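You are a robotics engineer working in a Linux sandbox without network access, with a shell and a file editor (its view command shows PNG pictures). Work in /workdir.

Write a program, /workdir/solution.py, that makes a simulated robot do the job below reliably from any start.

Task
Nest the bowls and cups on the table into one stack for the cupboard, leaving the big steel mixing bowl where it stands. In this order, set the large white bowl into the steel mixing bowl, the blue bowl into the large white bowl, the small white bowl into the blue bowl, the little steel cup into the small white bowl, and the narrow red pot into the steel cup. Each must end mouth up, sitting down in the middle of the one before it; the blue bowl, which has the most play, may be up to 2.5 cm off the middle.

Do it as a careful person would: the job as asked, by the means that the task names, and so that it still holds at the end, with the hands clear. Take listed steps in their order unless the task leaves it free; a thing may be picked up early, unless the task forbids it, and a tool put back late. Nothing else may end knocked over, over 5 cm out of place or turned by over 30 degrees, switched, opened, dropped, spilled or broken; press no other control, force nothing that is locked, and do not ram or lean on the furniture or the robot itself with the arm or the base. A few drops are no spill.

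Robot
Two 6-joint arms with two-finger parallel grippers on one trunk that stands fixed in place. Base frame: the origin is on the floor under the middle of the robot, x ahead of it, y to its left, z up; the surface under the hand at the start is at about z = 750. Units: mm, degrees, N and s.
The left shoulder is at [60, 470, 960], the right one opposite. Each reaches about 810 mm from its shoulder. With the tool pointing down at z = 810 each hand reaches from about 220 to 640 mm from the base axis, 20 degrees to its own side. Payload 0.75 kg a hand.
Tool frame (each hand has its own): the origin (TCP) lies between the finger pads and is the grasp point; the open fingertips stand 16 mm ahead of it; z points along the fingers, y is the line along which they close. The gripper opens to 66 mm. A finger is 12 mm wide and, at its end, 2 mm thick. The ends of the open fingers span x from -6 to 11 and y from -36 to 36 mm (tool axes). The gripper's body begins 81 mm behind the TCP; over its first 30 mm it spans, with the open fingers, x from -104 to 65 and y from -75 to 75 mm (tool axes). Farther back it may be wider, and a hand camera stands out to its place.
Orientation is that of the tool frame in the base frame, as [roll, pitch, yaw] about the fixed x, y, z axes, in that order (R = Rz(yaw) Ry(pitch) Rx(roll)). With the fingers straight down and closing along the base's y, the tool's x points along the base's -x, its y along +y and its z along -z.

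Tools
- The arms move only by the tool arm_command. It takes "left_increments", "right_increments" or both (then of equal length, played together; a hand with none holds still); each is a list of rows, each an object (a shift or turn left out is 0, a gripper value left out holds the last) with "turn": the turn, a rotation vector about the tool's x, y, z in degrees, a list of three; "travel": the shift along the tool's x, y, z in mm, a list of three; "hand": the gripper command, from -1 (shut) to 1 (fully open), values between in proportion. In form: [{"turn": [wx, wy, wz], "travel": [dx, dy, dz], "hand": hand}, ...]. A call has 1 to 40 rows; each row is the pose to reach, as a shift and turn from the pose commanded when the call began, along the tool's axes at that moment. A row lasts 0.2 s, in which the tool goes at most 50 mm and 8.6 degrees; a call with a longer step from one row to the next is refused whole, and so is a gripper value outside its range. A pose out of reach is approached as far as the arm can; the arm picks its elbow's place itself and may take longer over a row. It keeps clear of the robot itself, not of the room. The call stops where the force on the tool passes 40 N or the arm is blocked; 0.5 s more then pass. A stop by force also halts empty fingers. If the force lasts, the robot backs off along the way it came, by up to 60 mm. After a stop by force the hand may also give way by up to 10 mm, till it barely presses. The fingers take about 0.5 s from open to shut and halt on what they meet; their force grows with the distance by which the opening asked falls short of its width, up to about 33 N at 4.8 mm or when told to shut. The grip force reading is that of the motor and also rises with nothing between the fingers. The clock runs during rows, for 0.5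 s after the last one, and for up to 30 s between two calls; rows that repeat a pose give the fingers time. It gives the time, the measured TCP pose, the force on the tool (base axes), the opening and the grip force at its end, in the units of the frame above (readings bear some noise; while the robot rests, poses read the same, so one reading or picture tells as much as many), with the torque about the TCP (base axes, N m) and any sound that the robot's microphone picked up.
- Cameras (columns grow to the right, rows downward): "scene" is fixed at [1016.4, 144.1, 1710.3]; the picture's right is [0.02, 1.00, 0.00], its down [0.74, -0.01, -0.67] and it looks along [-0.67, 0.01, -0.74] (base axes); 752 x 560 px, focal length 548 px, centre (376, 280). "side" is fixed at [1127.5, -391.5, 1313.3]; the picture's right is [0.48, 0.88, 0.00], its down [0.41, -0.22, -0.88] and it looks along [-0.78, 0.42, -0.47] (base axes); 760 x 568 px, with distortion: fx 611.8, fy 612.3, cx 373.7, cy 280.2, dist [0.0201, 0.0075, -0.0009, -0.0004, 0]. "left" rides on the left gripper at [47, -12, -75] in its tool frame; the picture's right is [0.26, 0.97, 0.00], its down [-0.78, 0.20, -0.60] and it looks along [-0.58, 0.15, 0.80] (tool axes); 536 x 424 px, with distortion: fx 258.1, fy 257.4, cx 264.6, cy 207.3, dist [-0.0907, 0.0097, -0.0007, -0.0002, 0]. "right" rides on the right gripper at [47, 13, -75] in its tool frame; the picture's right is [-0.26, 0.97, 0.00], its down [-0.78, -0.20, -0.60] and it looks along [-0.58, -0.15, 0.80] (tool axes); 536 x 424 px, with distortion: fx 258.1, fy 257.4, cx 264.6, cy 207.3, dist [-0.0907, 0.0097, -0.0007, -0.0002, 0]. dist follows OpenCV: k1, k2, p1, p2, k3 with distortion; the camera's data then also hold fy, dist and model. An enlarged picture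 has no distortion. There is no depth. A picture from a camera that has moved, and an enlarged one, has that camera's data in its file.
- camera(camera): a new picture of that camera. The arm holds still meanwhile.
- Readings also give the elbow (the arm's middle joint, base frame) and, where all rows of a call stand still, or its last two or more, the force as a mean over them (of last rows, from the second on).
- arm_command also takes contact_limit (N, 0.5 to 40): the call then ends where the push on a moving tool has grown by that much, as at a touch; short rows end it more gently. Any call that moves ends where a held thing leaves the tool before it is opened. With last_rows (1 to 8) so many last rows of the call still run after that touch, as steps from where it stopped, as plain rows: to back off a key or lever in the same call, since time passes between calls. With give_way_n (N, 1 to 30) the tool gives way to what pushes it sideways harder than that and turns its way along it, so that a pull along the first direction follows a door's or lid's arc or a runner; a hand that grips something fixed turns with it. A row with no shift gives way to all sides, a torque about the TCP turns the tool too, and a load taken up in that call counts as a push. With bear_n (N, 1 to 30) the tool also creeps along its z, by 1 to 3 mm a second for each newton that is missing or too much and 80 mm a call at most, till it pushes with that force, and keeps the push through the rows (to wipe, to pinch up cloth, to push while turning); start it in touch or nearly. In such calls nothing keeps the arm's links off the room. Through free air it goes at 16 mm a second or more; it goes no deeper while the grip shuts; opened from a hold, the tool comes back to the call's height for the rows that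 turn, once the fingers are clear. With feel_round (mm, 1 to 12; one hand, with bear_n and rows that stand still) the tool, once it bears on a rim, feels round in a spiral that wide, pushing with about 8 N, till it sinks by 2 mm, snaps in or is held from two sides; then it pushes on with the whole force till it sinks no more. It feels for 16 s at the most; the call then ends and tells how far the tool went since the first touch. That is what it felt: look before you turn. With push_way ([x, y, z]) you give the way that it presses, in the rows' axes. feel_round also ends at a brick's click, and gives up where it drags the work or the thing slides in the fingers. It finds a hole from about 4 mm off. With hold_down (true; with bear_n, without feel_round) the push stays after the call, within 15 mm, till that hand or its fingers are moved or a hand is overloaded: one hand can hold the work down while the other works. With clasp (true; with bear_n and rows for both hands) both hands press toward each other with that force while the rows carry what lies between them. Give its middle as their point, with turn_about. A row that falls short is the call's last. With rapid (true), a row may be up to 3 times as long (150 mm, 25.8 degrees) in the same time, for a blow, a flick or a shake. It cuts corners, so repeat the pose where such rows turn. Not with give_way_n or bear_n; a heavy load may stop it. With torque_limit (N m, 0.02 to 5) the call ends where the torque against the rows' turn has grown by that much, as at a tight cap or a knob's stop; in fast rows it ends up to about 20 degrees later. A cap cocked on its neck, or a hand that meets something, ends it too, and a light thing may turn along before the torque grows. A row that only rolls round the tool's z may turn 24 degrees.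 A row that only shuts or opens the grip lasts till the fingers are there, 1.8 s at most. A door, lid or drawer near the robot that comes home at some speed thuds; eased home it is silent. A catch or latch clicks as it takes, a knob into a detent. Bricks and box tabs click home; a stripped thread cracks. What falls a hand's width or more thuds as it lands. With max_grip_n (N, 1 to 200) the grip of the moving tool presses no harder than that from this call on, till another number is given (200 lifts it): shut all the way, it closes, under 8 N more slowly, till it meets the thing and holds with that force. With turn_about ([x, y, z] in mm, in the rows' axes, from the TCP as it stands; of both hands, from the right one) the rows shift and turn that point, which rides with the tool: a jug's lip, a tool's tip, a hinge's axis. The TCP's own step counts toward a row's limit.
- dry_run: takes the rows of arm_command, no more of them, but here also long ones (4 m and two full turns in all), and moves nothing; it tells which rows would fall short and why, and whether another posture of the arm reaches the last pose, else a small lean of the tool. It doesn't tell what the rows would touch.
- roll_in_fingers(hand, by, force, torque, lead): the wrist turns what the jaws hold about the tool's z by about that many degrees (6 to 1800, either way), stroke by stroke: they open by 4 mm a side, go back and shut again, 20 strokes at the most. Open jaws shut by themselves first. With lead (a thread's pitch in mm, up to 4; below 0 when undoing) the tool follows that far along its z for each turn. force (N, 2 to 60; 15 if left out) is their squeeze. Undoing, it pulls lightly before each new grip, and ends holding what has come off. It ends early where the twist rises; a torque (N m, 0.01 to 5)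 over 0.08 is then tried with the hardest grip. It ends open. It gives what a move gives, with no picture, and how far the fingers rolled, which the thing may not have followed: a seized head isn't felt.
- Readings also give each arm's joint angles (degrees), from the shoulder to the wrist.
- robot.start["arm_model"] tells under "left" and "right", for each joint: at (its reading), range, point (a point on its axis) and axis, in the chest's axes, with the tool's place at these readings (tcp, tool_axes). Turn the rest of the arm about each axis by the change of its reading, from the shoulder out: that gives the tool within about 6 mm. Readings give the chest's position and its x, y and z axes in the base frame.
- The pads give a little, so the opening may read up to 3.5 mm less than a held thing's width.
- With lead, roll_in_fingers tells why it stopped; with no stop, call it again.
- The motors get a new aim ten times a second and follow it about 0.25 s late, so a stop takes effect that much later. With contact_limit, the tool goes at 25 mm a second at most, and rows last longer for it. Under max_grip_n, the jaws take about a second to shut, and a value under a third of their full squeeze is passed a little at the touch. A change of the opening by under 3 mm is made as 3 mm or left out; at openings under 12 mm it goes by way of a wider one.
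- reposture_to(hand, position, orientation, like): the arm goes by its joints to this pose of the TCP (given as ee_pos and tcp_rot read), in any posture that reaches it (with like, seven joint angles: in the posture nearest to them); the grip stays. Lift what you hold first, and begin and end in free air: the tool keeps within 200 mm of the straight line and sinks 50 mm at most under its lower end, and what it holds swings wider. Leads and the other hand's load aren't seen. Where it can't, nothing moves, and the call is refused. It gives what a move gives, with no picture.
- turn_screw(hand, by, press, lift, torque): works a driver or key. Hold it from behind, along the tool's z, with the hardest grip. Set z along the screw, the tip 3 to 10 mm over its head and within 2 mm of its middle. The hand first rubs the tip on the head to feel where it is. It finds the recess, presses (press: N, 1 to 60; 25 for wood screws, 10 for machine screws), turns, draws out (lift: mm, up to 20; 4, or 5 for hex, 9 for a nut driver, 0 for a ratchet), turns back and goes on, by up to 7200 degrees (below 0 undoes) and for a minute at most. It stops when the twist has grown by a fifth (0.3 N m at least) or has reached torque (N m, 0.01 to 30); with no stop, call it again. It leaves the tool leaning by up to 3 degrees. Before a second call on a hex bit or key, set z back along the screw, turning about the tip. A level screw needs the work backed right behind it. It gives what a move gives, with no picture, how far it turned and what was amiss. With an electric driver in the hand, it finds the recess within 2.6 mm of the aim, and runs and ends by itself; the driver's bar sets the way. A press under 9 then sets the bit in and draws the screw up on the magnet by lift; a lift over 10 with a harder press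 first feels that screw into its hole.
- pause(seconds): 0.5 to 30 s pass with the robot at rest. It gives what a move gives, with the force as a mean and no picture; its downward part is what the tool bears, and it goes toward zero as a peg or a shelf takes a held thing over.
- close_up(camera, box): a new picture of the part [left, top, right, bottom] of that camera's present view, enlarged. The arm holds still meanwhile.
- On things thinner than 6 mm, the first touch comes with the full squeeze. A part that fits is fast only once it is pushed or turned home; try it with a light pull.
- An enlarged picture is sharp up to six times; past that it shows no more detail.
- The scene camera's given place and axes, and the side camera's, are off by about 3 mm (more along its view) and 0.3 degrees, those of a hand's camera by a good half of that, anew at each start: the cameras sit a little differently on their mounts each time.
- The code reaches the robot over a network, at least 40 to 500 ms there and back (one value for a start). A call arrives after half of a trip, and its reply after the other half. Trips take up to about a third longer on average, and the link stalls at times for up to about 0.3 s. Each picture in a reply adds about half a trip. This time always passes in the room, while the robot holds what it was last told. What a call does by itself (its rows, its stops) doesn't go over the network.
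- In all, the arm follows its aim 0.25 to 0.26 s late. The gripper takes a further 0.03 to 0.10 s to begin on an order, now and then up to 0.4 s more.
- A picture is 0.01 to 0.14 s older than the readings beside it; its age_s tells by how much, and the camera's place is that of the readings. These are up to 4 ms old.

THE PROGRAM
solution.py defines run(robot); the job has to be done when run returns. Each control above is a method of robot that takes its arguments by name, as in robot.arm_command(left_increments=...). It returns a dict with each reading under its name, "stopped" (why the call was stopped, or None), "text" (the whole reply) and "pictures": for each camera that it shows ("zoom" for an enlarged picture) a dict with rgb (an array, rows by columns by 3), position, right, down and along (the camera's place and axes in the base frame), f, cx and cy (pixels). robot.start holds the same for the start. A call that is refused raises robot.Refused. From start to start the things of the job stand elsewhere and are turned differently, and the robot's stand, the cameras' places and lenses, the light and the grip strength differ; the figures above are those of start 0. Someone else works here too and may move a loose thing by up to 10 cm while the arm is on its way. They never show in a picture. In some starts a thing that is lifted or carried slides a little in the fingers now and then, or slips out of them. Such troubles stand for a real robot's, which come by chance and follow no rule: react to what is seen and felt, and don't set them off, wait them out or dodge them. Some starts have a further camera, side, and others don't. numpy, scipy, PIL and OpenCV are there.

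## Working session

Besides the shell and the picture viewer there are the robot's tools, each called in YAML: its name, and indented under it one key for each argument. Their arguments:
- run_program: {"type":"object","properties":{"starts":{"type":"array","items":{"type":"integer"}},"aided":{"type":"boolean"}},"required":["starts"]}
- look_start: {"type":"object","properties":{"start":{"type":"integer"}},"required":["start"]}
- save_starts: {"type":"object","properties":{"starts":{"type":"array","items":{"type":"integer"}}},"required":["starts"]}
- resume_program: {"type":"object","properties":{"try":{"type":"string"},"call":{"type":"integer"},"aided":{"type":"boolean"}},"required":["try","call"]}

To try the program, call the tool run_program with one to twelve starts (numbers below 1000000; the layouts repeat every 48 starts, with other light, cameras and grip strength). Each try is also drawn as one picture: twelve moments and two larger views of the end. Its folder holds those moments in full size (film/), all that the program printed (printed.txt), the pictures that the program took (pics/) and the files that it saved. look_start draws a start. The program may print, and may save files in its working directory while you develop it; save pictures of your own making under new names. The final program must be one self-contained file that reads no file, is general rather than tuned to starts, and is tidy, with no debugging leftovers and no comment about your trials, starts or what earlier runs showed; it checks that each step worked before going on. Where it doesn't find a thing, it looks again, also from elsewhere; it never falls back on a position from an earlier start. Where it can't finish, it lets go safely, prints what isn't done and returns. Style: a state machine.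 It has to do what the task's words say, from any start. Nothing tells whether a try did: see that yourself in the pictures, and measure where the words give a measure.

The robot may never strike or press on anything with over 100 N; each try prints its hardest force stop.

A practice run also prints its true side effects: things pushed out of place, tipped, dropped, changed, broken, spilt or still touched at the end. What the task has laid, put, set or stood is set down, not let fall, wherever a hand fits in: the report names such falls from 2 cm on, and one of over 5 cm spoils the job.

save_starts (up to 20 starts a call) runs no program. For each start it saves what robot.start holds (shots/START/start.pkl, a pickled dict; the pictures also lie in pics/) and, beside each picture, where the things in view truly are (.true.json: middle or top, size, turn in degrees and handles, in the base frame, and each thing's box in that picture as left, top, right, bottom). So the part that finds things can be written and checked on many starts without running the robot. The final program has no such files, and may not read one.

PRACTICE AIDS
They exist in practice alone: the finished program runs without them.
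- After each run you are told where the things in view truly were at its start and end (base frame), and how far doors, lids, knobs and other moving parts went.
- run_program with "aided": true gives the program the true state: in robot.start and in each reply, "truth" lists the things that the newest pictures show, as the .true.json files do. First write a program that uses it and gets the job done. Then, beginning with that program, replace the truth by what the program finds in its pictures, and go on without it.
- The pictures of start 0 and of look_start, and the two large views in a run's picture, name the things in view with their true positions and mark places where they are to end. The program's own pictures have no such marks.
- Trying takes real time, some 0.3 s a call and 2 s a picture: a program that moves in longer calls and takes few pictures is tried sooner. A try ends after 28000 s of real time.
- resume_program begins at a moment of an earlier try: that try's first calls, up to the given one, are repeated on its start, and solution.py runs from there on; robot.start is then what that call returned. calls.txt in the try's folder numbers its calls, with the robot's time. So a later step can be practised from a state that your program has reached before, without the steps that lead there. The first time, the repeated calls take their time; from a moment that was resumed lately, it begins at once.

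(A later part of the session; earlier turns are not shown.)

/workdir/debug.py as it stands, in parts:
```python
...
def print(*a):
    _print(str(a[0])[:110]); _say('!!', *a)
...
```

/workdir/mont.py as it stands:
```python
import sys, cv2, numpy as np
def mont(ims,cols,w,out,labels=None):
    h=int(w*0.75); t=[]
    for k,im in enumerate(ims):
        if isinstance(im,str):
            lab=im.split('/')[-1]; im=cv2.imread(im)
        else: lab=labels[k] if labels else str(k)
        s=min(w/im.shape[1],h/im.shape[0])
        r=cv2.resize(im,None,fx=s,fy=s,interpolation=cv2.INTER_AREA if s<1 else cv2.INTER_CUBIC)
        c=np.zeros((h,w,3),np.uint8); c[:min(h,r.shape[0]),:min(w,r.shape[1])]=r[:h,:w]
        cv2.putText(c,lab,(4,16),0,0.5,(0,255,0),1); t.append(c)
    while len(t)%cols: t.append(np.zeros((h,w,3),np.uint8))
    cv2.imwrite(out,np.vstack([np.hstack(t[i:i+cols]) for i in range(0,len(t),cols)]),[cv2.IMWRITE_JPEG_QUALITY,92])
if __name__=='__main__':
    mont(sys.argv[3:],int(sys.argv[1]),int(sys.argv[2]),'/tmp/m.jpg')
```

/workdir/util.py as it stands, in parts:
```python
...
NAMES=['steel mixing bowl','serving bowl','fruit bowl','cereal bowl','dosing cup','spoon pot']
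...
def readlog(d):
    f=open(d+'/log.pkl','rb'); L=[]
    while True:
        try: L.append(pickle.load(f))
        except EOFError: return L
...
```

```bash
cd /workdir && sed -n 556,769p runs/036_start45/dbg.txt | grep -v "STACK steel mix\|STACK large\|STACK blue\|-20. -25\|look" | cut -c1-160
```

```text
 STACK small whi 1.0/1.00 mid [533.3 -5.6 810.5] ax [0. -0.2] err [-5.7 -1.6 0.5] T.tilt 0 [539.0, -4.0, 810.0]
 STACK steel cup 1.0/0.86 mid [533.2 -5.6 832.5] ax [0.1 -1.4] err [-5.8 -0.6 0.5] T.tilt 2 [0. -2.] [539.0, -5.0, 832.0]
== survey red pot call 426 t=1101.2
== choose red pot call 427 t=1101.2
 pinch right 30 15 [-0.8 0.6 0. ]
== approach red pot call 427 t=1101.2
 428 go r [282. -181. 945.] [53. 25. 82. -1. 103. 3.] miss [-0.4 1.1 0. 0.5 -0.2 0.1] F 20
 430 go r [285. -182. 866.] [52. 32. 87. -2. 92. 3.] miss [2.1 0.1 0.8 0.3 -0.1 -0.4] F 8
 432 go r [285. -183. 834.] [52. 35. 89. -3. 87. 3.] miss [1.3 0.2 0.4 -0.1 -0.4 0.1] F 8
== grip red pot call 433 t=1117.2
 held [3.5 -28.2 1. ] [28.9 -1. ] gap 4.4 mid [303.8 -203.8 792.7] ax [-0.7 0.3] err [-4.2 -0.8 -0.3] T.tilt 1
== lift red pot call 435 t=1119.7
 436 go r [284. -182. 987.] [52. 24. 76. -2. 111. 2.] miss [-0.3 0.6 0.7 0.2 -0.1 0.2] F 11
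 held [3.6 -28.1 0.3] [28.4 -0.8] gap 4.1 mid [302.9 -203.2 946.3] ax [-0.6 0.8] err [-5.1 -0.2 0.3] T.tilt 1
== carry red pot call 437 t=1124.2
 439 go r [535. -45. 988.] [46. 41. 49. -18. 61. -142.] miss [2.1 -2.1 -1.2 0. 0. -0.1] F 15
 setting 7 0.0 6
== lower red pot call 439 t=1135.8
 held [3.8 -27.9 -0.2] [28.2 -0.5] gap 4.1 mid [532.9 -14.2 950.6] ax [-3.9 -4.4] err [-6.1 -0.2 2.6] T.tilt 7
 442 go r [533. -42. 974.] [46. 42. 49. -18. 61. -143.] miss [0. -0.8 0.5 -0.2 -0.2 0.2] F 3
 held [3.8 -27.7 -0.6] [27.8 -0.3] gap 4.1 mid [531.7 -12.1 936.6] ax [-3.1 -3.8] err [-6.3 -0.1 3.6] T.tilt 6
 444 go r [536. -34. 892.] [46. 50. 49. -18. 57. -141.] miss [-1.6 0.7 -2.1 0.2 0.4 -0.1] F 13
 445 go r [537. -34. 896.] [46. 50. 49. -18. 57. -141.] miss [0.1 1.3 1.5 0.2 -0.1 0. ] F 10
 held [4.3 -27.5 -1.2] [27.5 0.5] gap 3.9 mid [534.8 -6.3 855.3] ax [-0.1 -2.6] err [-5.2 -1.3 2.3] T.tilt 4
== release red pot call 446 t=1148.0
 447 go r [536. -34. 887.] [47. 51. 47. -20. 59. -141.] miss [-0.6 -0.1 1.5 -0.2 -0.1 -0.2] F 26
 held [5.2 -27.1 -2.1] [27.3 2. ] gap 3.9 mid [535. -6.1 848.2] ax [0.4 -2.3] err [-3. -2.1 2.2] T.tilt 4
 450 go r [540. -34. 920.] [47. 48. 47. -19. 59. -142.] miss [0.7 0.6 3.3 0.5 -0. -0.1] F 8
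== inspect red pot call 450 t=1158.3
 451 go r [540. -35. 945.] [47. 46. 47. -19. 60. -142.] miss [0. -1.2 0. -0.1 0.3 -0.1] F 20
!! the steel cup does not sit right; taking the red pot up again
 STACK small whi 1.0/1.00 mid [531. -4.9 810.5] ax [-0. -0.2] err [-6. -0.9 0.5] T.tilt 0 [537.0, -4.0, 810.0]
 STACK steel cup 1.0/0.31 mid [530.5 2. 831.7] ax [-3.4 -11.4] err [-6.5 6. -0.3] T.tilt 6 [-3. 0.] [537.0, -4.0, 832.0]
 STACK red pot 1.0/0.98 mid [531.6 -4.4 842.9] ax [0.6 -3.6] err [-6.4 -0.4 -0.1] T.tilt 4 [538.0, -4.0, 843.0]
== choose red pot call 454 t=1169.4
 pinch right 30 15 [0.3 -0.9 -0.1]
== approach red pot call 454 t=1169.4
 455 go r [539. -39. 988.] [45. 39. 54. -13. 53. -151.] miss [-1.3 -0.4 0.5 -0.3 -0.1 0.1] F 2
 457 go r [541. -41. 910.] [44. 46. 51. -12. 54. -151.] miss [1.1 -2.3 -3.1 -0.4 0.2 -0.2] F 10
 459 go r [538. -34. 881.] [45. 48. 54. -12. 49. -150.] miss [-1.4 2. -0.9 0.2 0.1 0.1] F 19
 460 go r [541. -36. 882.] [44. 48. 54. -12. 50. -150.] miss [1. -0.4 -0.5 0. 0. -0.1] F 11
== grip red pot call 461 t=1192.0
 held [6. -27.8 0.4] [28.1 2.2] gap 4.6 mid [536.3 -5.3 844.7] ax [1. -7.3] err [-5.7 -2.3 1.7] T.tilt 9
== lift red pot call 463 t=1194.5
 464 go r [536. -43. 975.] [44. 40. 53. -12. 54. -151.] miss [-0.5 -0.1 -4. -0.2 0.4 0.1] F 10
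 held [4.3 -28.7 4.1] [23.4 -4.5] gap 3.9 mid [537.3 -11.9 938.2] ax [-9.3 -5.7] err [-8.7 -3.9 4.2] T.tilt 11
== set_aside red pot call 465 t=1198.5
 466 go r [297. -232. 995.] [56. -11. 118. -24. 59. -111.] miss [1. 0.3 1.4 0.2 -0.2 0.3] F 16
== set_down red pot call 466 t=1205.4
 held [3.7 -28.6 4.5] [21. -5.5] gap 3.0 mid [311.2 -200.2 951.9] ax [-1.9 1.9] err [-2.8 -0.2 2.9] T.tilt 3
 468 go r [301. -226. 862.] [56. 4. 132. -38. 35. -91.] miss [-0.6 1.5 1.5 -0.1 -0.2 0.2] F 8
 held [3.6 -28.6 4.4] [20.8 -5.4] gap 3.0 mid [310.5 -199.9 817.5] ax [-2.3 2.3] err [-2.5 -0.9 3.5] T.tilt 3
 470 go r [306. -226. 839.] [56. 8. 133. -45. 31. -84.] miss [4.4 0.6 6.2 0.7 -0.9 -0.1] F 15
 472 go r [306. -228. 865.] [55. 3. 132. -37. 35. -93.] miss [-0.1 -0.1 -0.4 0. 0.3 -0.2] F 11
== inspect red pot call 472 t=1218.1
 473 go r [306. -228. 944.] [55. -6. 125. -27. 50. -106.] miss [-0.5 0.1 -0.7 -0.1 0.1 0. ] F 10
 STACK small whi 1.0/1.00 mid [532.3 -3.9 810.5] ax [-0. -0.2] err [-5.7 -0.9 0.5] T.tilt 0 [538.0, -3.0, 810.0]
 STACK steel cup 1.0/0.84 mid [532. -3.8 832.4] ax [-3.1 -1. ] err [-6. -0.8 0.4] T.tilt 4 [-3. -2.] [538.0, -3.0, 832.0]
== survey red pot call 476 t=1226.4
== choose red pot call 477 t=1226.4
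 pinch right 30 15 [-0.8 0.6 0. ]
== approach red pot call 477 t=1226.4
 478 go r [289. -176. 944.] [52. 26. 80. -3. 104. 1.] miss [-0. 1. -0.4 0.2 -0.1 0.3] F 20
 480 go r [290. -176. 865.] [52. 33. 85. -3. 93. 2.] miss [0.1 0.7 0.5 0.4 -0.3 -0.1] F 8
 482 go r [291. -178. 835.] [52. 36. 87. -3. 89. 1.] miss [0.8 -0.7 1.2 0. -0.1 0.1] F 7
== grip red pot call 483 t=1242.2
 held [4.8 -28.3 1.5] [28. -0.1] gap 5.3 mid [309.5 -201.6 793.2] ax [-0.4 1.5] err [-4.5 -0.6 0.2] T.tilt 2
== lift red pot call 485 t=1244.7
 486 go r [291. -179. 987.] [52. 25. 74. -3. 112. 1.] miss [-0.1 -0.2 0.8 0.2 -0.1 -0. ] F 11
 held [4.8 -28.3 1.3] [27.6 -0.3] gap 5.3 mid [308.6 -201.7 946.2] ax [0. 1.5] err [-5.4 -0.7 0.2] T.tilt 2
== carry red pot call 487 t=1249.2
 489 go r [519. -42. 987.] [50. 40. 50. -26. 64. -131.] miss [1.1 -1.8 -2. -0.2 0.1 -0.3] F 6
 setting 7 0.0 6
== lower red pot call 489 t=1260.4
 held [4.1 -28.5 2.7] [24.2 -3.4] gap 4.1 mid [526.9 -14.5 948.7] ax [-9.8 -1.3] err [-7.1 -2.5 3.7] T.tilt 11
 492 go r [519. -40. 972.] [48. 43. 47. -20. 65. -134.] miss [-0.3 -1.5 -3.3 -0.2 0.3 -0. ] F 14
 held [4. -28.3 2.5] [23.2 -3.4] gap 4.1 mid [524.4 -10.3 932.1] ax [-6.5 -3.1] err [-6.6 -2.3 4.1] T.tilt 7
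 494 go r [527. -34. 896.] [48. 51. 45. -19. 63. -134.] miss [0.2 -0.7 0.7 -0. 0.1 0.1] F 22
 held [4.4 -28.1 1.8] [22.3 -2.6] gap 3.9 mid [532. -5.2 854.2] ax [-4.2 -1.4] err [-6. -2.2 3.2] T.tilt 4
== release red pot call 495 t=1272.5
 496 go r [527. -34. 887.] [48. 53. 43. -19. 65. -134.] miss [0.3 -1.3 -0. -0.2 0.1 -0.3] F 15
 held [4.9 -27.9 1.2] [21.6 -1.8] gap 3.9 mid [532.4 -5.8 846.4] ax [-3.7 -1.2] err [-5.6 -2.8 2.4] T.tilt 4
 499 go r [530. -36. 917.] [47. 50. 42. -18. 66. -135.] miss [-0.2 -0.3 0.2 0.1 0.1 -0.3] F 12
== inspect red pot call 499 t=1282.4
 500 go r [529. -36. 943.] [47. 48. 42. -18. 67. -135.] miss [-0.5 -0.2 -1.8 -0.2 0.4 0.1] F 3
!! the steel cup does not sit right; taking the red pot up again
 STACK small whi 1.0/0.99 mid [532.4 -3.8 810.5] ax [-0. -0.3] err [-5.6 -0.8 0.5] T.tilt 0 [538.0, -3.0, 810.0]
 STACK steel cup 0.9/0.27 mid [530.9 4.1 831.3] ax [-6.9 -12.4] err [-6.1 7.1 -0.7] T.tilt 8 [-5. -2.] [537.0, -3.0, 832.0]
 STACK red pot 1.0/0.95 mid [531.7 -2.8 842.9] ax [-3. -3.] err [-6.3 0.2 -1.1] T.tilt 4 [538.0, -3.0, 844.0]
== choose red pot call 504 t=1294.7
 pinch right 24 15 [0.3 -0.9 -0. ]
== approach red pot call 504 t=1294.7
 506 go r [535. -37. 989.] [45. 42. 46. -12. 61. -153.] miss [-0.9 -0.2 0.1 0.1 -0.1 0.2] F 24
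 508 go r [537. -39. 913.] [44. 48. 46. -11. 60. -154.] miss [1.1 -3. -1.9 -0.2 0.3 -0.4] F 6
 510 go r [535. -33. 883.] [45. 50. 48. -11. 56. -152.] miss [-2.5 1.1 -0.6 0.2 0.4 -0.1] F 21
 511 go r [537. -36. 881.] [45. 51. 48. -12. 57. -152.] miss [-0.3 -1.9 -2.5 -0.4 0.4 -0.3] F 21
 512 go r [538. -33. 886.] [45. 51. 48. -12. 56. -152.] miss [0.3 1. 2.1 0.1 -0.3 0.1] F 3
== grip red pot call 513 t=1322.0
 held [5.8 -28.7 3.4] [25.4 -0. ] gap 5.3 mid [534.5 -2.2 844.6] ax [-0.9 -3.9] err [-5.5 -1.2 0.6] T.tilt 3
== lift red pot call 515 t=1324.6
 516 go r [531. -39. 982.] [45. 42. 47. -11. 61. -153.] miss [-0.9 0.6 -1.5 -0. 0.3 0.2] F 20
 held [5.9 -28.7 3.1] [25.8 -0.5] gap 5.1 mid [529.7 -6.4 943.8] ax [-4. -6.6] err [-7.3 -2.4 1.8] T.tilt 7
== set_aside red pot call 517 t=1328.5
 518 go r [303. -226. 995.] [57. -8. 116. -28. 62. -110.] miss [0.8 0.8 0.9 0.4 -0.2 0.2] F 16
== set_down red pot call 518 t=1336.0
 held [5.1 -28.8 4.7] [24. -3.3] gap 4.1 mid [315.7 -197.2 951. ] ax [-1.5 3.5] err [-4.3 -1.2 2. ] T.tilt 3
 520 go r [307. -222. 862.] [58. 6. 129. -41. 39. -90.] miss [0.4 1.2 0.5 0. -0.2 -0.1] F 7
 held [5. -28.8 4.6] [23.9 -3.4] gap 4.1 mid [316.6 -197.1 817.6] ax [-1.8 3.9] err [-3.4 -1.1 1.6] T.tilt 3
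 522 go r [309. -222. 839.] [58. 10. 130. -47. 35. -84.] miss [2.5 0.6 5.3 0.4 -0.7 0.1] F 14
 524 go r [306. -222. 864.] [58. 6. 129. -42. 40. -90.] miss [-0.4 0.8 -2.1 -0. 0.1 0. ] F 13
== inspect red pot call 524 t=1348.9
 525 go r [305. -221. 944.] [58. -4. 122. -32. 53. -103.] miss [-1.3 0.8 -0.4 0.4 0.1 0.2] F 11
 STACK small whi 1.0/1.00 mid [533.1 -2.2 810.5] ax [-0.1 -0.2] err [-5.9 -1.2 0.5] T.tilt 0 [539.0, -1.0, 810.0]
 STACK steel cup 1.0/0.80 mid [533.2 -2.3 832.4] ax [1.1 -2.7] err [-5.8 -1.3 0.4] T.tilt 3 [0. -2.] [539.0, -1.0, 832.0]
== survey red pot call 528 t=1357.5
== choose red pot call 529 t=1357.5
 pinch right 30 15 [-0.9 0.5 0. ]
== approach red pot call 529 t=1357.5
 530 go r [293. -179. 945.] [54. 27. 79. -7. 105. -7.] miss [0.2 0.2 0.5 0.2 0.1 -0.1] F 22
 532 go r [294. -178. 865.] [54. 33. 85. -7. 93. -6.] miss [0.9 1.4 0.5 -0.2 -0.3 0. ] F 8
 534 go r [294. -179. 835.] [53. 36. 87. -7. 88. -6.] miss [0.2 0.5 1. 0.2 -0.1 -0.1] F 7
== grip red pot call 535 t=1372.8
 held [4.2 -28.1 2.6] [29.2 -0.6] gap 4.4 mid [317.2 -198. 792.6] ax [-1.1 0. ] err [-4.8 -0. -0.4] T.tilt 1
== lift red pot call 537 t=1375.3
 538 go r [294. -180. 987.] [53. 25. 74. -7. 111. -8.] miss [-0.2 -0.7 0.3 0.3 -0.3 -0.1] F 13
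 held [3.8 -28.3 3.2] [28.3 -2.3] gap 4.4 mid [315.5 -198.8 944.4] ax [0.8 -0.2] err [-5.5 0.2 -0.6] T.tilt 1
== carry red pot call 539 t=1379.7
 540 go r [531. -46. 990.] [46. 40. 49. -17. 62. -137.] miss [0.9 -1.8 0.8 -0.1 0. -0.3] F 8
 setting 7 0.0 6
== lower red pot call 540 t=1389.2
 held [3.7 -28.2 3.1] [27.3 -2.8] gap 4.4 mid [534.1 -14.1 952.5] ax [-3.3 -5.5] err [-5.9 -0.1 2.5] T.tilt 7
 543 go r [532. -42. 973.] [46. 43. 47. -16. 62. -137.] miss [0.8 -0.1 -1.9 -0.1 0.1 -0. ] F 18
 held [3.7 -28.1 2.9] [26.8 -3.1] gap 4.4 mid [534.4 -11.4 933.5] ax [-2.1 -5.2] err [-5.6 -1.4 3.5] T.tilt 6
 545 go r [532. -31. 895.] [47. 50. 47. -17. 59. -136.] miss [-1.5 3. -0.4 0.1 -0.2 0.5] F 15
 546 go r [531. -33. 894.] [47. 50. 47. -17. 59. -135.] miss [-1.8 1.1 -1.3 -0.1 0.1 -0.1] F 4
 547 go r [533. -34. 895.] [46. 50. 47. -16. 59. -136.] miss [-0. -0.1 -0.7 0.2 0.2 0. ] F 6
 held [4.6 -28.5 3.4] [22.5 -4. ] gap 3.7 mid [537.4 -3.8 853.1] ax [-4.1 -1.9] err [-6.6 -1.8 3.1] T.tilt 5
 549 go r [534. -37. 895.] [45. 53. 40. -11. 66. -139.] miss [1.5 -2.8 -0.3 -0.2 0.1 -0.4] F 7
 550 go r [533. -36. 895.] [45. 53. 41. -11. 66. -139.] miss [0.9 -1.5 -0.3 -0. 0. -0.2] F 15
 held [4.7 -28.5 3.4] [21. -4.] gap 3.7 mid [535.9 -5.6 854.3] ax [-0.8 -2.4] err [-6.1 -1.6 3.3] T.tilt 5
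== release red pot call 551 t=1412.3
 552 go r [531. -35. 888.] [45. 55. 38. -9. 68. -141.] miss [-0.7 -1.2 1.2 0. 0.3 -0.2] F 2
 held [4.4 -28.5 3.6] [20.6 -4.7] gap 3.7 mid [532.7 -5.9 846.7] ax [0.6 -1.8] err [-6.3 -1.9 3.7] T.tilt 5
 555 go r [536. -38. 917.] [44. 52. 37. -8. 68. -141.] miss [-0.4 0.2 -0.4 0.2 0.4 -0. ] F 7
== inspect red pot call 555 t=1422.3
 556 go r [536. -38. 943.] [44. 50. 37. -8. 69. -141.] miss [0.4 -0.4 -1.6 -0.1 0.1 -0.1] F 12
 STACK small whi 1.0/1.00 mid [534.1 -3.2 810.5] ax [-0.1 -0.2] err [-5.9 -1.2 0.5] T.tilt 0 [540.0, -2.0, 810.0]
 STACK steel cup 0.8/0.68 mid [533.9 -2.8 832.2] ax [5.7 -4.2] err [-6.1 0.2 0.2] T.tilt 6 [2. -5.] [540.0, -3.0, 832.0]
 STACK red pot 1.0/1.00 mid [533. -3.8 842.9] ax [1.9 -4.1] err [-6. -0.8 -0.1] T.tilt 5 [539.0, -3.0, 843.0]
!! Done: all five are nested in the steel mixing bowl
```

```bash
cd /workdir && cat t_end.py; python3 t_end.py runs/02[569]_* runs/03[46]_* 2>&1 | cut -c1-150
```

```text
from util import *
import sys,re
for run in sys.argv[1:]:
    T={}; T0=None
    for name,tag,k,o in readlog(run):
        T.update({t['name']:t for t in o.get('truth',[]) if 'centre' in t})
        if T0 is None: T0=dict(T)
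    c=[np.array(T[n]['centre']) for n in NAMES]
    print(run[5:], 'mix moved %.0f'%np.linalg.norm(c[0]-T0[NAMES[0]]['centre']), 'off', [round(np.hypot(*(b-a)[:2])) for a,b in zip(c,c[1:])], 'tilt',[T[n]['tilt'] for n in NAMES[1:]], 'dz',[int(x[2]-z) for x,z in zip(c[1:],(812,801,810,832,843))])
025_start12 mix moved 0 off [3, 4, 4, 1, 1] tilt [0, 0, 0, 7, 5] dz [0, 0, 0, 0, 0]
025_start13 mix moved 0 off [2, 8, 4, 1, 0] tilt [0, 0, 0, 6, 4] dz [0, 0, 0, 0, 0]
025_start14 mix moved 0 off [2, 1, 4, 0, 1] tilt [0, 0, 0, 3, 2] dz [0, 0, 0, 0, 0]
025_start15 mix moved 0 off [2, 8, 5, 1, 2] tilt [0, 0, 0, 6, 3] dz [0, 0, 0, 0, 0]
025_start16 mix moved 4 off [8, 13, 4, 1, 2] tilt [0, 0, 0, 7, 7] dz [0, 0, 0, 0, 0]
025_start17 mix moved 9 off [4, 5, 2, 1, 1] tilt [0, 0, 0, 6, 4] dz [0, 0, 0, 0, 0]
025_start18 mix moved 1 off [1, 4, 3, 0, 0] tilt [0, 0, 0, 6, 3] dz [0, 0, 0, 0, 0]
025_start28 mix moved 1 off [4, 8, 3, 1, 1] tilt [0, 0, 0, 5, 2] dz [0, 0, 0, 0, 0]
026_start16 mix moved 0 off [2, 5, 2, 0, 1] tilt [0, 0, 0, 1, 1] dz [0, 0, 0, 0, 1]
026_start19 mix moved 0 off [1, 8, 3, 0, 1] tilt [0, 0, 0, 2, 1] dz [0, 0, 0, 0, 0]
026_start20 mix moved 0 off [1, 4, 3, 0, 2] tilt [0, 0, 0, 6, 3] dz [0, 0, 0, 0, 0]
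026_start21 mix moved 0 off [2, 7, 3, 0, 0] tilt [0, 0, 0, 2, 2] dz [0, 0, 0, 0, 1]
026_start22 mix moved 0 off [2, 7, 4, 1, 1] tilt [0, 0, 0, 8, 5] dz [0, 0, 0, 0, 0]
026_start23 mix moved 0 off [3, 2, 2, 0, 1] tilt [0, 0, 0, 1, 1] dz [0, 0, 0, 0, 0]
026_start24 mix moved 0 off [1, 5, 1, 1, 1] tilt [0, 0, 0, 5, 2] dz [0, 0, 0, 0, 0]
026_start25 mix moved 0 off [4, 4, 4, 1, 1] tilt [0, 0, 0, 3, 2] dz [0, 0, 0, 0, 0]
029_start27 mix moved 0 off [3, 3, 4, 1, 1] tilt [0, 0, 0, 2, 2] dz [0, 0, 0, 0, 1]
029_start29 mix moved 0 off [1, 4, 0, 0, 281] tilt [0, 0, 0, 2, 90] dz [0, 0, 1, 0, -63]
029_start30 mix moved 0 off [3, 7, 4, 1, 1] tilt [0, 0, 0, 9, 5] dz [0, 0, 0, 0, 0]
029_start31 mix moved 0 off [4, 4, 3, 1, 2] tilt [0, 0, 0, 3, 3] dz [0, 0, 0, 0, 0]
029_start32 mix moved 0 off [2, 13, 1, 0, 2] tilt [0, 0, 0, 3, 1] dz [0, 0, 0, 0, 0]
029_start33 mix moved 0 off [1, 4, 4, 1, 1] tilt [0, 0, 0, 3, 0] dz [0, 0, 0, 0, 0]
029_start34 mix moved 1 off [3, 6, 2, 0, 1] tilt [0, 0, 0, 5, 2] dz [0, 0, 0, 0, 0]
029_start35 mix moved 0 off [3, 6, 4, 1, 1] tilt [0, 0, 0, 5, 3] dz [0, 0, 0, 0, 1]
029_start36 mix moved 0 off [2, 7, 321, 151, 349] tilt [0, 0, 53, 0, 0] dz [0, 0, -17, -44, -50]
029_start37 mix moved 0 off [0, 9, 3, 0, 0] tilt [0, 0, 0, 5, 2] dz [0, 0, 0, 0, 1]
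034_start38 mix moved 3 off [4, 3, 2, 0, 1] tilt [0, 0, 0, 2, 1] dz [0, 0, 0, 0, 1]
034_start43 mix moved 0 off [3, 4, 0, 325, 464] tilt [0, 0, 0, 86, 0] dz [0, 0, 0, -46, -50]
034_start44 mix moved 0 off [1, 6, 3, 0, 1] tilt [0, 0, 0, 5, 3] dz [0, 0, 0, 0, 1]
034_start47 mix moved 0 off [2, 9, 4, 1, 1] tilt [0, 0, 0, 7, 4] dz [0, 0, 0, 0, 0]
036_start39 mix moved 0 off [1, 4, 1, 0, 1] tilt [0, 0, 0, 1, 2] dz [0, 0, 0, 0, 0]
036_start41 mix moved 3 off [0, 3, 4, 0, 1] tilt [0, 0, 0, 6, 2] dz [0, 0, 0, 0, 0]
036_start43 mix moved 0 off [5, 10, 0, 0, 1] tilt [0, 0, 0, 4, 4] dz [0, 0, 0, 0, 0]
036_start45 mix moved 2 off [2, 10, 1, 1, 1] tilt [0, 0, 0, 6, 5] dz [0, 0, 0, 0, 0]
```

```bash
cd /workdir && python3 mont.py 3 520 runs/036_start45/v454_inspect.jpg runs/036_start45/v504_inspect.jpg runs/036_start45/v559_inspect.jpg
```

```text
[ WARN:0@0.030] global loadsave.cpp:275 findDecoder imread_('runs/036_start45/v559_inspect.jpg'): can't open/read file: check file path/integrity
Traceback (most recent call last):
  File "/workdir/mont.py", line 15, in <module>
    mont(sys.argv[3:],int(sys.argv[1]),int(sys.argv[2]),'/tmp/m.jpg')
    ~~~~^^^^^^^^^^^^^^^^^^^^^^^^^^^^^^^^^^^^^^^^^^^^^^^^^^^^^^^^^^^^^
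  File "/workdir/mont.py", line 8, in mont
    s=min(w/im.shape[1],h/im.shape[0])
            ^^^^^^^^
AttributeError: 'NoneType' object has no attribute 'shape'
```

View /tmp/m.jpg

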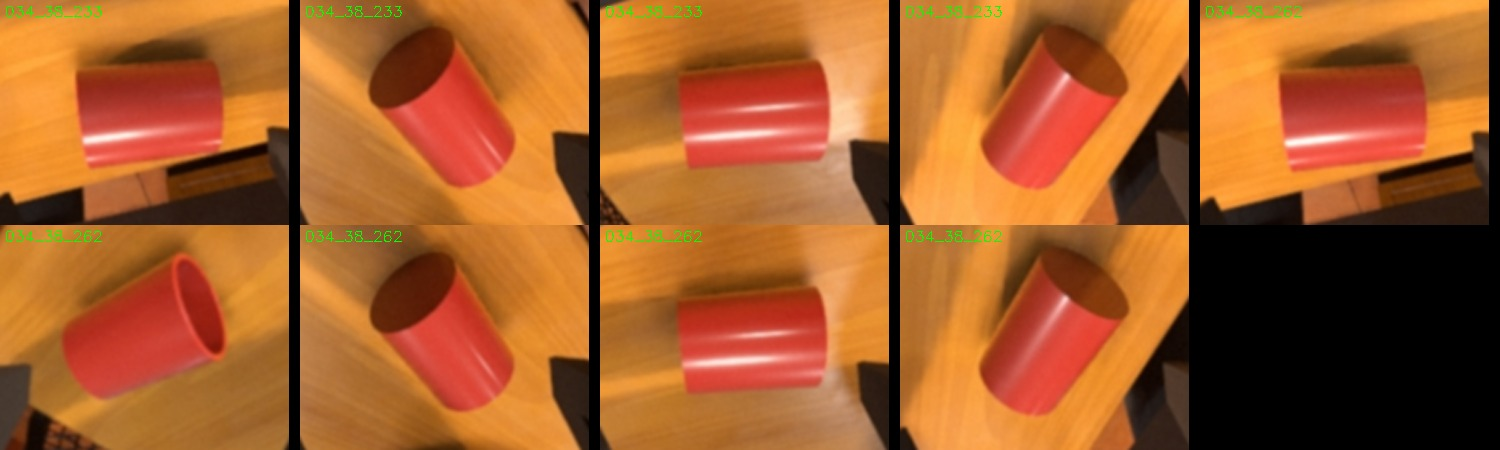

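```bash
cd /workdir && cat > t_cuptilt.py <<'EOF'
from util import *
import sys
for run in sys.argv[1:]:
    T={}; seq=[]
    for name,tag,k,o in readlog(run):
        F={t['name']:t for t in o.get('truth',[]) if 'centre' in t}; T.update(F)
        G={t['name']:t for t in o.get('truth',[]) if 'top' in t}
        c=F.get('dosing cup'); p=T.get('spoon pot')
        if c and 825<c['centre'][2]<840 and np.hypot(*(np.array(c['centre'])-T[NAMES[0]]['centre'])[:2])<30:
            g=G.get('grinder cup'); 
            s=f"{tag[:3]}{int(p['centre'][2])}:{c['tilt']}"
            if not seq or seq[-1][3:]!=s[3:]: seq.append(s)
            d=g and (np.array(c['centre'])-g['top'])[:2]
    print(run[5:],' '.join(seq),d,'pot',(np.array(p['centre'])-T['dosing cup']['centre'])[:2],p['tilt'])
EOF
python3 t_cuptilt.py runs/02[69]_* runs/03[46]_*
```

```text
026_start16 low793:1 lif943:1 lif944:1 car950:1 low935:1 low854:1 rel844:1 [-1.  0.] pot [ 1. -1.] 1
026_start19 low793:0 low793:1 rel793:2 gri794:2 lif947:2 car1054:2 car944:2 low931:2 low853:2 rel851:2 rel843:2 [-1.  0.] pot [1. 1.] 1
026_start20 low793:0 low793:1 low793:0 rel793:1 gri795:1 lif945:1 car948:1 car949:1 low950:1 low949:1 low932:1 low933:1 low856:6 low849:6 low854:5 low849:6 low852:7 low853:7 low851:7 rel843:5 rel843:6 [-3. -1.] pot [2. 0.] 3
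026_start21 low793:1 low793:0 rel793:2 lif945:2 car950:2 low932:2 low852:2 rel844:2 [-1. -1.] pot [0. 0.] 2
026_start22 low793:1 low793:0 low793:1 rel793:3 rel793:6 rel793:4 gri794:4 lif945:4 car948:4 low937:4 low854:4 rel845:7 rel843:8 [-2. -4.] pot [1. 0.] 5
026_start23 low793:1 low793:0 low793:1 gri794:1 lif945:1 car946:1 low934:1 low852:1 rel844:1 rel843:1 [-1.  0.] pot [1. 0.] 1
026_start24 low793:1 gri794:1 lif793:1 gri795:1 lif944:1 lif945:1 car950:1 low933:1 low851:6 rel843:5 [-2. -3.] pot [1. 1.] 2
026_start25 low793:0 rel793:1 lif946:1 car944:1 low929:1 low930:1 low851:1 rel846:3 rel843:3 [2. 0.] pot [-1. -1.] 2
029_start27 low793:1 rel793:2 gri794:2 lif793:2 gri794:2 lif942:2 car1011:2 car948:2 low933:2 low855:2 rel846:2 rel844:2 [-1. -1.] pot [1. 0.] 2
029_start29 low793:0 rel793:2 gri795:2 lif781:2 sur780:2 [0. 1.] pot [-269.  -82.] 90
029_start30 low793:3 low793:4 low793:1 low793:3 low793:2 rel793:5 gri794:5 lif795:5 rec793:5 gri794:5 lif950:5 car948:5 low932:5 low855:10 rel847:9 rel843:9 [-4.  4.] pot [ 1. -1.] 5
029_start31 low793:0 low793:1 rel793:2 rel793:1 lif944:1 car950:1 low931:1 low852:1 rel845:1 rel843:3 [-1. -2.] pot [2. 0.] 3
029_start32 low793:3 low793:2 low793:1 low793:0 low793:1 lif946:1 car1026:1 car946:1 low931:1 low853:1 rel844:3 rel843:3 [-2. -1.] pot [2. 0.] 1
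029_start33 low793:0 low793:1 low793:0 rel793:1 rel793:2 lif944:2 car948:2 car950:2 low931:2 low854:4 rel844:3 rel843:3 [-2. -2.] pot [1. 1.] 0
029_start34 low793:1 gri794:1 lif946:1 car947:1 low930:1 low849:1 low855:5 rel843:5 [-2. -2.] pot [1. 1.] 2
029_start35 low793:1 low793:0 low793:1 gri794:1 lif944:1 car954:1 low933:1 low932:1 low853:6 rel844:5 [-2.  2.] pot [1. 0.] 3
029_start36  [-2.  2.] pot [  43. -346.] 0
029_start37 low793:1 rel793:2 gri794:2 lif942:2 car1040:2 car947:2 low930:2 low850:5 low851:4 low850:4 rel844:5 [2. 0.] pot [0. 0.] 2
034_start38 low793:0 low793:1 low793:0 low793:1 rel793:2 gri794:2 gri894:2 gri891:2 gri780:2 sta788:2 sta795:2 sta800:2 sta793:2 gri892:2 gri891:2 gri793:2 gri891:2 gri793:2 lif946:2 car951:2 low931:2 low853:2 rel845:2 rel844:2 None pot [1. 0.] 1
034_start43  None pot [  11. -464.] 0
034_start44 low793:1 low793:0 rel793:1 rel793:0 gri892:0 gri885:0 gri793:0 gri794:0 gri893:0 gri894:0 gri780:0 sta789:0 sta795:0 sta800:0 sta793:0 gri893:0 gri781:0 gri780:0 sta788:0 sta796:0 sta800:0 sta793:0 lif946:0 lif947:0 car946:0 low932:0 low855:5 rel845:4 rel845:5 rel844:5 [-1. -2.] pot [1. 0.] 3
034_start47 low793:0 low793:1 gri794:1 gri894:1 gri893:1 gri794:1 gri793:1 gri794:1 gri895:1 gri894:1 gri781:1 gri780:1 sta788:1 sta795:1 sta800:1 sta793:1 gri794:1 gri895:1 gri894:1 gri793:1 lif947:1 car948:1 car950:1 low932:1 low850:6 rel843:7 None pot [0. 1.] 4
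036_start39 low793:1 low793:0 rel793:1 gri794:1 gri890:1 gri793:1 gri795:1 gri893:1 gri780:1 sta788:1 sta795:1 sta800:1 sta793:1 gri794:1 gri892:1 gri800:1 gri793:1 lif941:1 car954:1 low934:1 low853:1 rel844:1 rel843:1 None pot [0. 1.] 2
036_start41 low793:0 gri794:0 gri893:0 gri793:0 gri893:0 gri894:0 gri780:0 gri781:0 gri780:0 sta789:0 sta796:0 sta800:0 sta793:0 gri893:0 gri793:0 lif947:0 car948:0 low934:0 low853:6 rel846:6 rel843:6 None pot [1. 0.] 2
036_start43 low793:1 rel793:2 gri893:2 gri891:2 gri793:2 gri893:2 gri892:2 gri781:2 gri780:2 sta789:2 sta796:2 sta800:2 sta793:2 gri894:2 gri891:2 gri781:2 gri780:2 sta789:2 sta795:2 sta800:2 sta794:2 sta793:2 gri794:2 lif938:2 car951:2 low935:2 low853:2 low851:2 rel844:6 rel844:5 rel843:4 [0. 2.] pot [0. 1.] 4
036_start45 low793:1 low793:0 rel793:2 gri794:2 gri894:2 gri893:2 gri793:2 gri894:2 gri889:2 gri781:2 gri780:2 sta788:2 sta795:2 sta800:2 sta797:2 sta793:2 lif946:2 car962:2 car948:2 low933:2 low850:2 low853:3 rel846:6 rel843:6 gri843:9 lif934:23 set949:4 set815:4 set814:4 set793:4 lif946:4 car945:4 low928:4 low851:8 rel844:8 gri844:3 lif942:3 set949:3 set816:3 set794:3 set793:3 lif945:3 car950:3 low930:3 low850:10 low849:10 low850:9 low851:6 rel843:7 rel843:6 None pot [-1.  0.] 5
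```

```bash
cd /workdir && for r in 026_start20 026_start24 029_start30 029_start34 029_start35 029_start37 034_start44 034_start47 036_start41 036_start39 034_start38; do echo "## $r"; tac runs/$r/dbg.txt | awk '/== release red/{f=1} f{print} /STACK steel cup/{if(f)exit}' | tac | awk 'NR==1{print} /== lower red/{f=1;next} f' | grep -v "look\|==" | sed 's/ gap [0-9.]*//' | awk 'NR!=2' | head -7 | cut -c1-150; done
```

```text
## 026_start20
 STACK steel cup 1.0/0.91 mid [482. -0. 832.5] ax [-0.8 0.6] err [3. 2. 0.5] T.tilt 1 [0. 2.] [479.0, -2.0, 832.0]
 138 go r [469. -30. 974.] [55. 42. 47. -23. 77. -120.] miss [0.3 -1.1 -0.5 -0.2 -0.1 -0.2] F 17
 held [5.3 -25.4 -0.7] [20.7 3.1] mid [479.4 -1.9 936.3] ax [-5.9 -3.1] err [1.4 1.1 3.3] T.tilt 7
 140 go r [475. -25. 900.] [54. 51. 43. -21. 77. -121.] miss [1.2 -0.6 3.8 0.3 -0.1 -0.3] F 1
 141 go r [474. -25. 893.] [54. 51. 44. -21. 76. -121.] miss [-0.2 -0.9 -3.2 -0.3 0.1 -0.1] F 10
 142 go r [474. -23. 899.] [54. 51. 44. -21. 76. -121.] miss [0.6 1.9 2.9 0.4 -0.5 0.1] F 14
 143 go r [471. -26. 894.] [54. 51. 44. -21. 77. -121.] miss [-2.4 -1.7 -2.7 -0.4 0.5 -0. ] F 9
## 026_start24
 STACK steel cup 1.0/0.89 mid [482.4 -3.2 832.5] ax [-1.1 -0.5] err [-2.6 -3.2 0.5] T.tilt 1 [-2. 0.] [485.0, 0.0, 832.0]
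 184 go r [471. -37. 975.] [53. 39. 52. -21. 70. -124.] miss [1.1 -0.4 0.5 0.1 -0.2 -0.1] F 6
 held [7.7 -26.8 1. ] [20.9 1.6] mid [479.4 -7. 936.6] ax [-4.2 -4.1] err [-3.6 -4. 3.6] T.tilt 6
 186 go r [476. -32. 896.] [53. 47. 51. -21. 67. -123.] miss [0.7 -0.9 -0.2 -0.1 0.1 -0.2] F 8
 held [7.8 -26.7 0.9] [20.8 1.7] mid [483. -3. 853.3] ax [-1.5 0.6] err [-4. -2. 2.3] T.tilt 1
## 029_start30
 STACK steel cup 1.0/0.98 mid [483.3 35.7 832.3] ax [-4.5 2.4] err [-2.7 -4.3 0.3] T.tilt 5 [-3. 2.] [486.0, 40.0, 832.0]
 162 go l [453. 68. 970.] [54. 39. 53. -27. 82. -94.] miss [-1. 0.8 -1.2 0. 0.4 0.3] F 4
 held [4. 26.5 -2.7] [21. -2.6] mid [472.7 43.2 933.9] ax [-6.6 4.8] err [-4.3 -3.8 1.9] T.tilt 8
 164 go l [463. 61. 893.] [54. 47. 53. -27. 77. -93.] miss [0.2 0.4 0.7 -0.1 -0. 0.1] F 10
 held [4.6 26.2 -3.3] [20.7 -3.7] mid [482.7 36.5 856.5] ax [-5.7 3. ] err [-4.3 -4.5 1.5] T.tilt 6
## 029_start34
 STACK steel cup 1.0/0.96 mid [479.4 -8.7 832.5] ax [-1.3 0.1] err [0.4 -0.7 0.5] T.tilt 1 [-2. 0.] [479.0, -8.0, 832.0]
 142 go r [462. -43. 971.] [54. 40. 51. -23. 75. -113.] miss [0.4 -1.6 -2.9 -0.4 0.4 -0.2] F 17
 held [5.4 -29. 0.7] [22.2 -0.1] mid [475. -12.6 933. ] ax [-3.7 -3.2] err [-1. -1.6 3. ] T.tilt 5
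 144 go r [467. -37. 893.] [54. 47. 52. -24. 71. -111.] miss [-0.3 -0.9 -3. -0.3 0.1 -0.1] F 13
 145 go r [468. -36. 898.] [54. 47. 52. -24. 71. -112.] miss [0.7 0.7 2.2 0.5 0.1 0. ] F 13
 held [5.6 -28.8 0.4] [22. -0.2] mid [480.3 -7.9 857.3] ax [-1.7 0. ] err [-0.7 -1.9 2.3] T.tilt 2
## 029_start35
 STACK steel cup 1.0/0.98 mid [492. 45.6 832.5] ax [-0.8 1.1] err [4. 0.6 0.5] T.tilt 1 [0. 0.] [488.0, 45.0, 832.0]
 141 go l [468. 76. 971.] [53. 38. 54. -24. 80. -99.] miss [0.6 2. -1.5 0. 0.1 0. ] F 17
 held [6.9 27.7 -0.4] [21.8 -0.5] mid [489.5 52.1 933.1] ax [-3.2 4. ] err [3.5 1.1 1.1] T.tilt 6
 143 go l [471. 68. 893.] [53. 46. 54. -24. 76. -96.] miss [-0.9 0.5 -1. 0.2 0. 0.2] F 13
 held [7.1 27.5 -0.8] [21.6 -0.6] mid [491.4 46.5 854.8] ax [-0.9 0.9] err [4.4 1.5 1.8] T.tilt 2
## 029_start37
 STACK steel cup 1.0/1.00 mid [488.5 51.6 832.5] ax [-1.1 1.1] err [3.5 2.6 0.5] T.tilt 2 [-2. 2.] [485.0, 49.0, 832.0]
 151 go r [479. 21. 973.] [59. 42. 50. -32. 59. -118.] miss [-0.3 -1. -2.2 0.2 0.4 -0.1] F 16
 held [5.8 -26.6 3.3] [31.3 -3.8] mid [484.1 49.7 933.9] ax [-3.2 -2.9] err [2.1 1.7 3.9] T.tilt 5
 153 go r [482. 26. 894.] [59. 50. 49. -33. 57. -116.] miss [-1.5 0.5 -1.3 -0. 0.2 -0.2] F 21
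 held [7.1 -27. 4.4] [25.9 -4.5] mid [487. 51.5 853.9] ax [-9.2 0.4] err [-4. -0.5 3.9] T.tilt 7
 155 go r [484. 23. 896.] [56. 56. 34. -23. 68. -125.] miss [2.2 -1.7 0.2 0. -0.1 -0.4] F 26
 156 go r [482. 25. 896.] [56. 56. 34. -22. 68. -125.] miss [0.1 0. -0.8 0.2 0.2 -0.2] F 13
## 034_start44
 STACK steel cup 1.0/0.99 mid [477.3 8.6 832.5] ax [0.2 -0.5] err [-2.7 3.6 0.5] T.tilt 0 [480.0, 5.0, 832.0]
 501 go r [471. -27. 972.] [52. 41. 48. -16. 73. -125.] miss [1.7 -0.7 -2. -0.1 -0.1 -0.1] F 22
 held [4.1 -28.2 0. ] [19.2 -1.4] mid [477. 4.4 933.9] ax [-3.3 -4.1] err [-4. 0.4 1.9] T.tilt 5
 503 go r [473. -21. 897.] [52. 49. 47. -15. 71. -125.] miss [0.9 -0.6 1.6 -0. 0.1 -0. ] F 22
 held [4.6 -27.9 -0.7] [19. -0.5] mid [478.8 9.1 857.6] ax [-0.1 -1. ] err [-3.2 1.1 2.6] T.tilt 2
## 034_start47
 STACK steel cup 1.0/1.00 mid [487.1 49.9 832.5] ax [-0.5 -0.4] err [-0.9 0.9 0.5] T.tilt 1 [-2. -2.] [488.0, 49.0, 832.0]
 405 go r [489. 18. 975.] [52. 43. 46. -12. 60. -152.] miss [-1.1 0.8 -0.3 0.2 0.1 0.2] F 4
 held [5.6 -27.1 1.6] [26.7 -1.7] mid [482. 47.3 935.3] ax [-3.5 -4. ] err [-2. -0.7 3.3] T.tilt 5
 407 go r [494. 21. 894.] [51. 52. 45. -12. 58. -151.] miss [-0.1 -1.5 -1.3 -0.1 0.2 -0.3] F 12
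 held [6. -27.2 1.6] [25.6 -2. ] mid [488.2 49.9 852.4] ax [-1. 0.3] err [-0.8 -0.1 2.4] T.tilt 1
## 036_start41
 STACK steel cup 1.0/0.99 mid [434.3 -5.6 832.5] ax [-0.6 -0.3] err [-1.7 -0.6 0.5] T.tilt 0 [436.0, -5.0, 832.0]
 521 go r [413. -37. 973.] [59. 39. 51. -24. 84. -91.] miss [0.5 -1.1 -1. -0.1 0.3 -0. ] F 6
 held [3.7 -28.9 0.3] [22.2 -0.7] mid [431.4 -10.8 934.6] ax [-3.2 -4. ] err [-2.6 -1.8 0.6] T.tilt 5
 523 go r [418. -31. 894.] [59. 48. 51. -24. 81. -90.] miss [0.6 -0.6 -1.9 -0.2 0.1 -0.1] F 5
 held [4.3 -28.5 -0.5] [22.1 0.3] mid [434.1 -6.6 855.3] ax [-1.7 -0.9] err [-3.9 -1.6 2.3] T.tilt 2
## 036_start39
 STACK steel cup 1.0/0.97 mid [482.5 48.4 832.5] ax [-1.1 0.7] err [-0.5 2.4 0.5] T.tilt 1 [0. 2.] [483.0, 46.0, 832.0]
 345 go l [461. 75. 977.] [53. 38. 53. -23. 81. -96.] miss [0.1 0.7 -1.1 -0. 0.2 0.2] F 12
 held [3.3 27.7 3.4] [21.5 3.5] mid [479.2 51.9 935.7] ax [-1.6 1.7] err [-0.8 2.9 1.7] T.tilt 2
 347 go l [464. 73. 897.] [53. 42. 61. -25. 71. -92.] miss [-0.1 1.5 0. -0. -0.1 0.3] F 19
 held [3.4 27.5 3. ] [21.4 3.6] mid [482. 50.8 854.6] ax [-1.5 0.2] err [-1. 2.8 1.6] T.tilt 1
## 034_start38
 STACK steel cup 1.0/0.92 mid [487.3 -8. 832.5] ax [-1.4 1.3] err [5.3 -4. 0.5] T.tilt 2 [0. 2.] [482.0, -4.0, 832.0]
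 509 go r [480. -38. 973.] [54. 42. 47. -24. 74. -133.] miss [-0.1 -0.1 -1.5 -0.3 0.1 -0.2] F 4
 held [5.2 -27.6 -2.5] [21.9 3.6] mid [481.9 -8.5 934.1] ax [-3.6 -1.9] err [4.9 -4.5 3.1] T.tilt 4
 511 go r [487. -36. 896.] [53. 48. 50. -25. 69. -131.] miss [1.2 -1.2 0.8 0.1 -0.3 -0.1] F 17
 held [5.3 -27.6 -2.7] [21.8 3.5] mid [486.3 -9.2 855.3] ax [-2.9 1.3] err [3.3 -5.2 2.3] T.tilt 1
```

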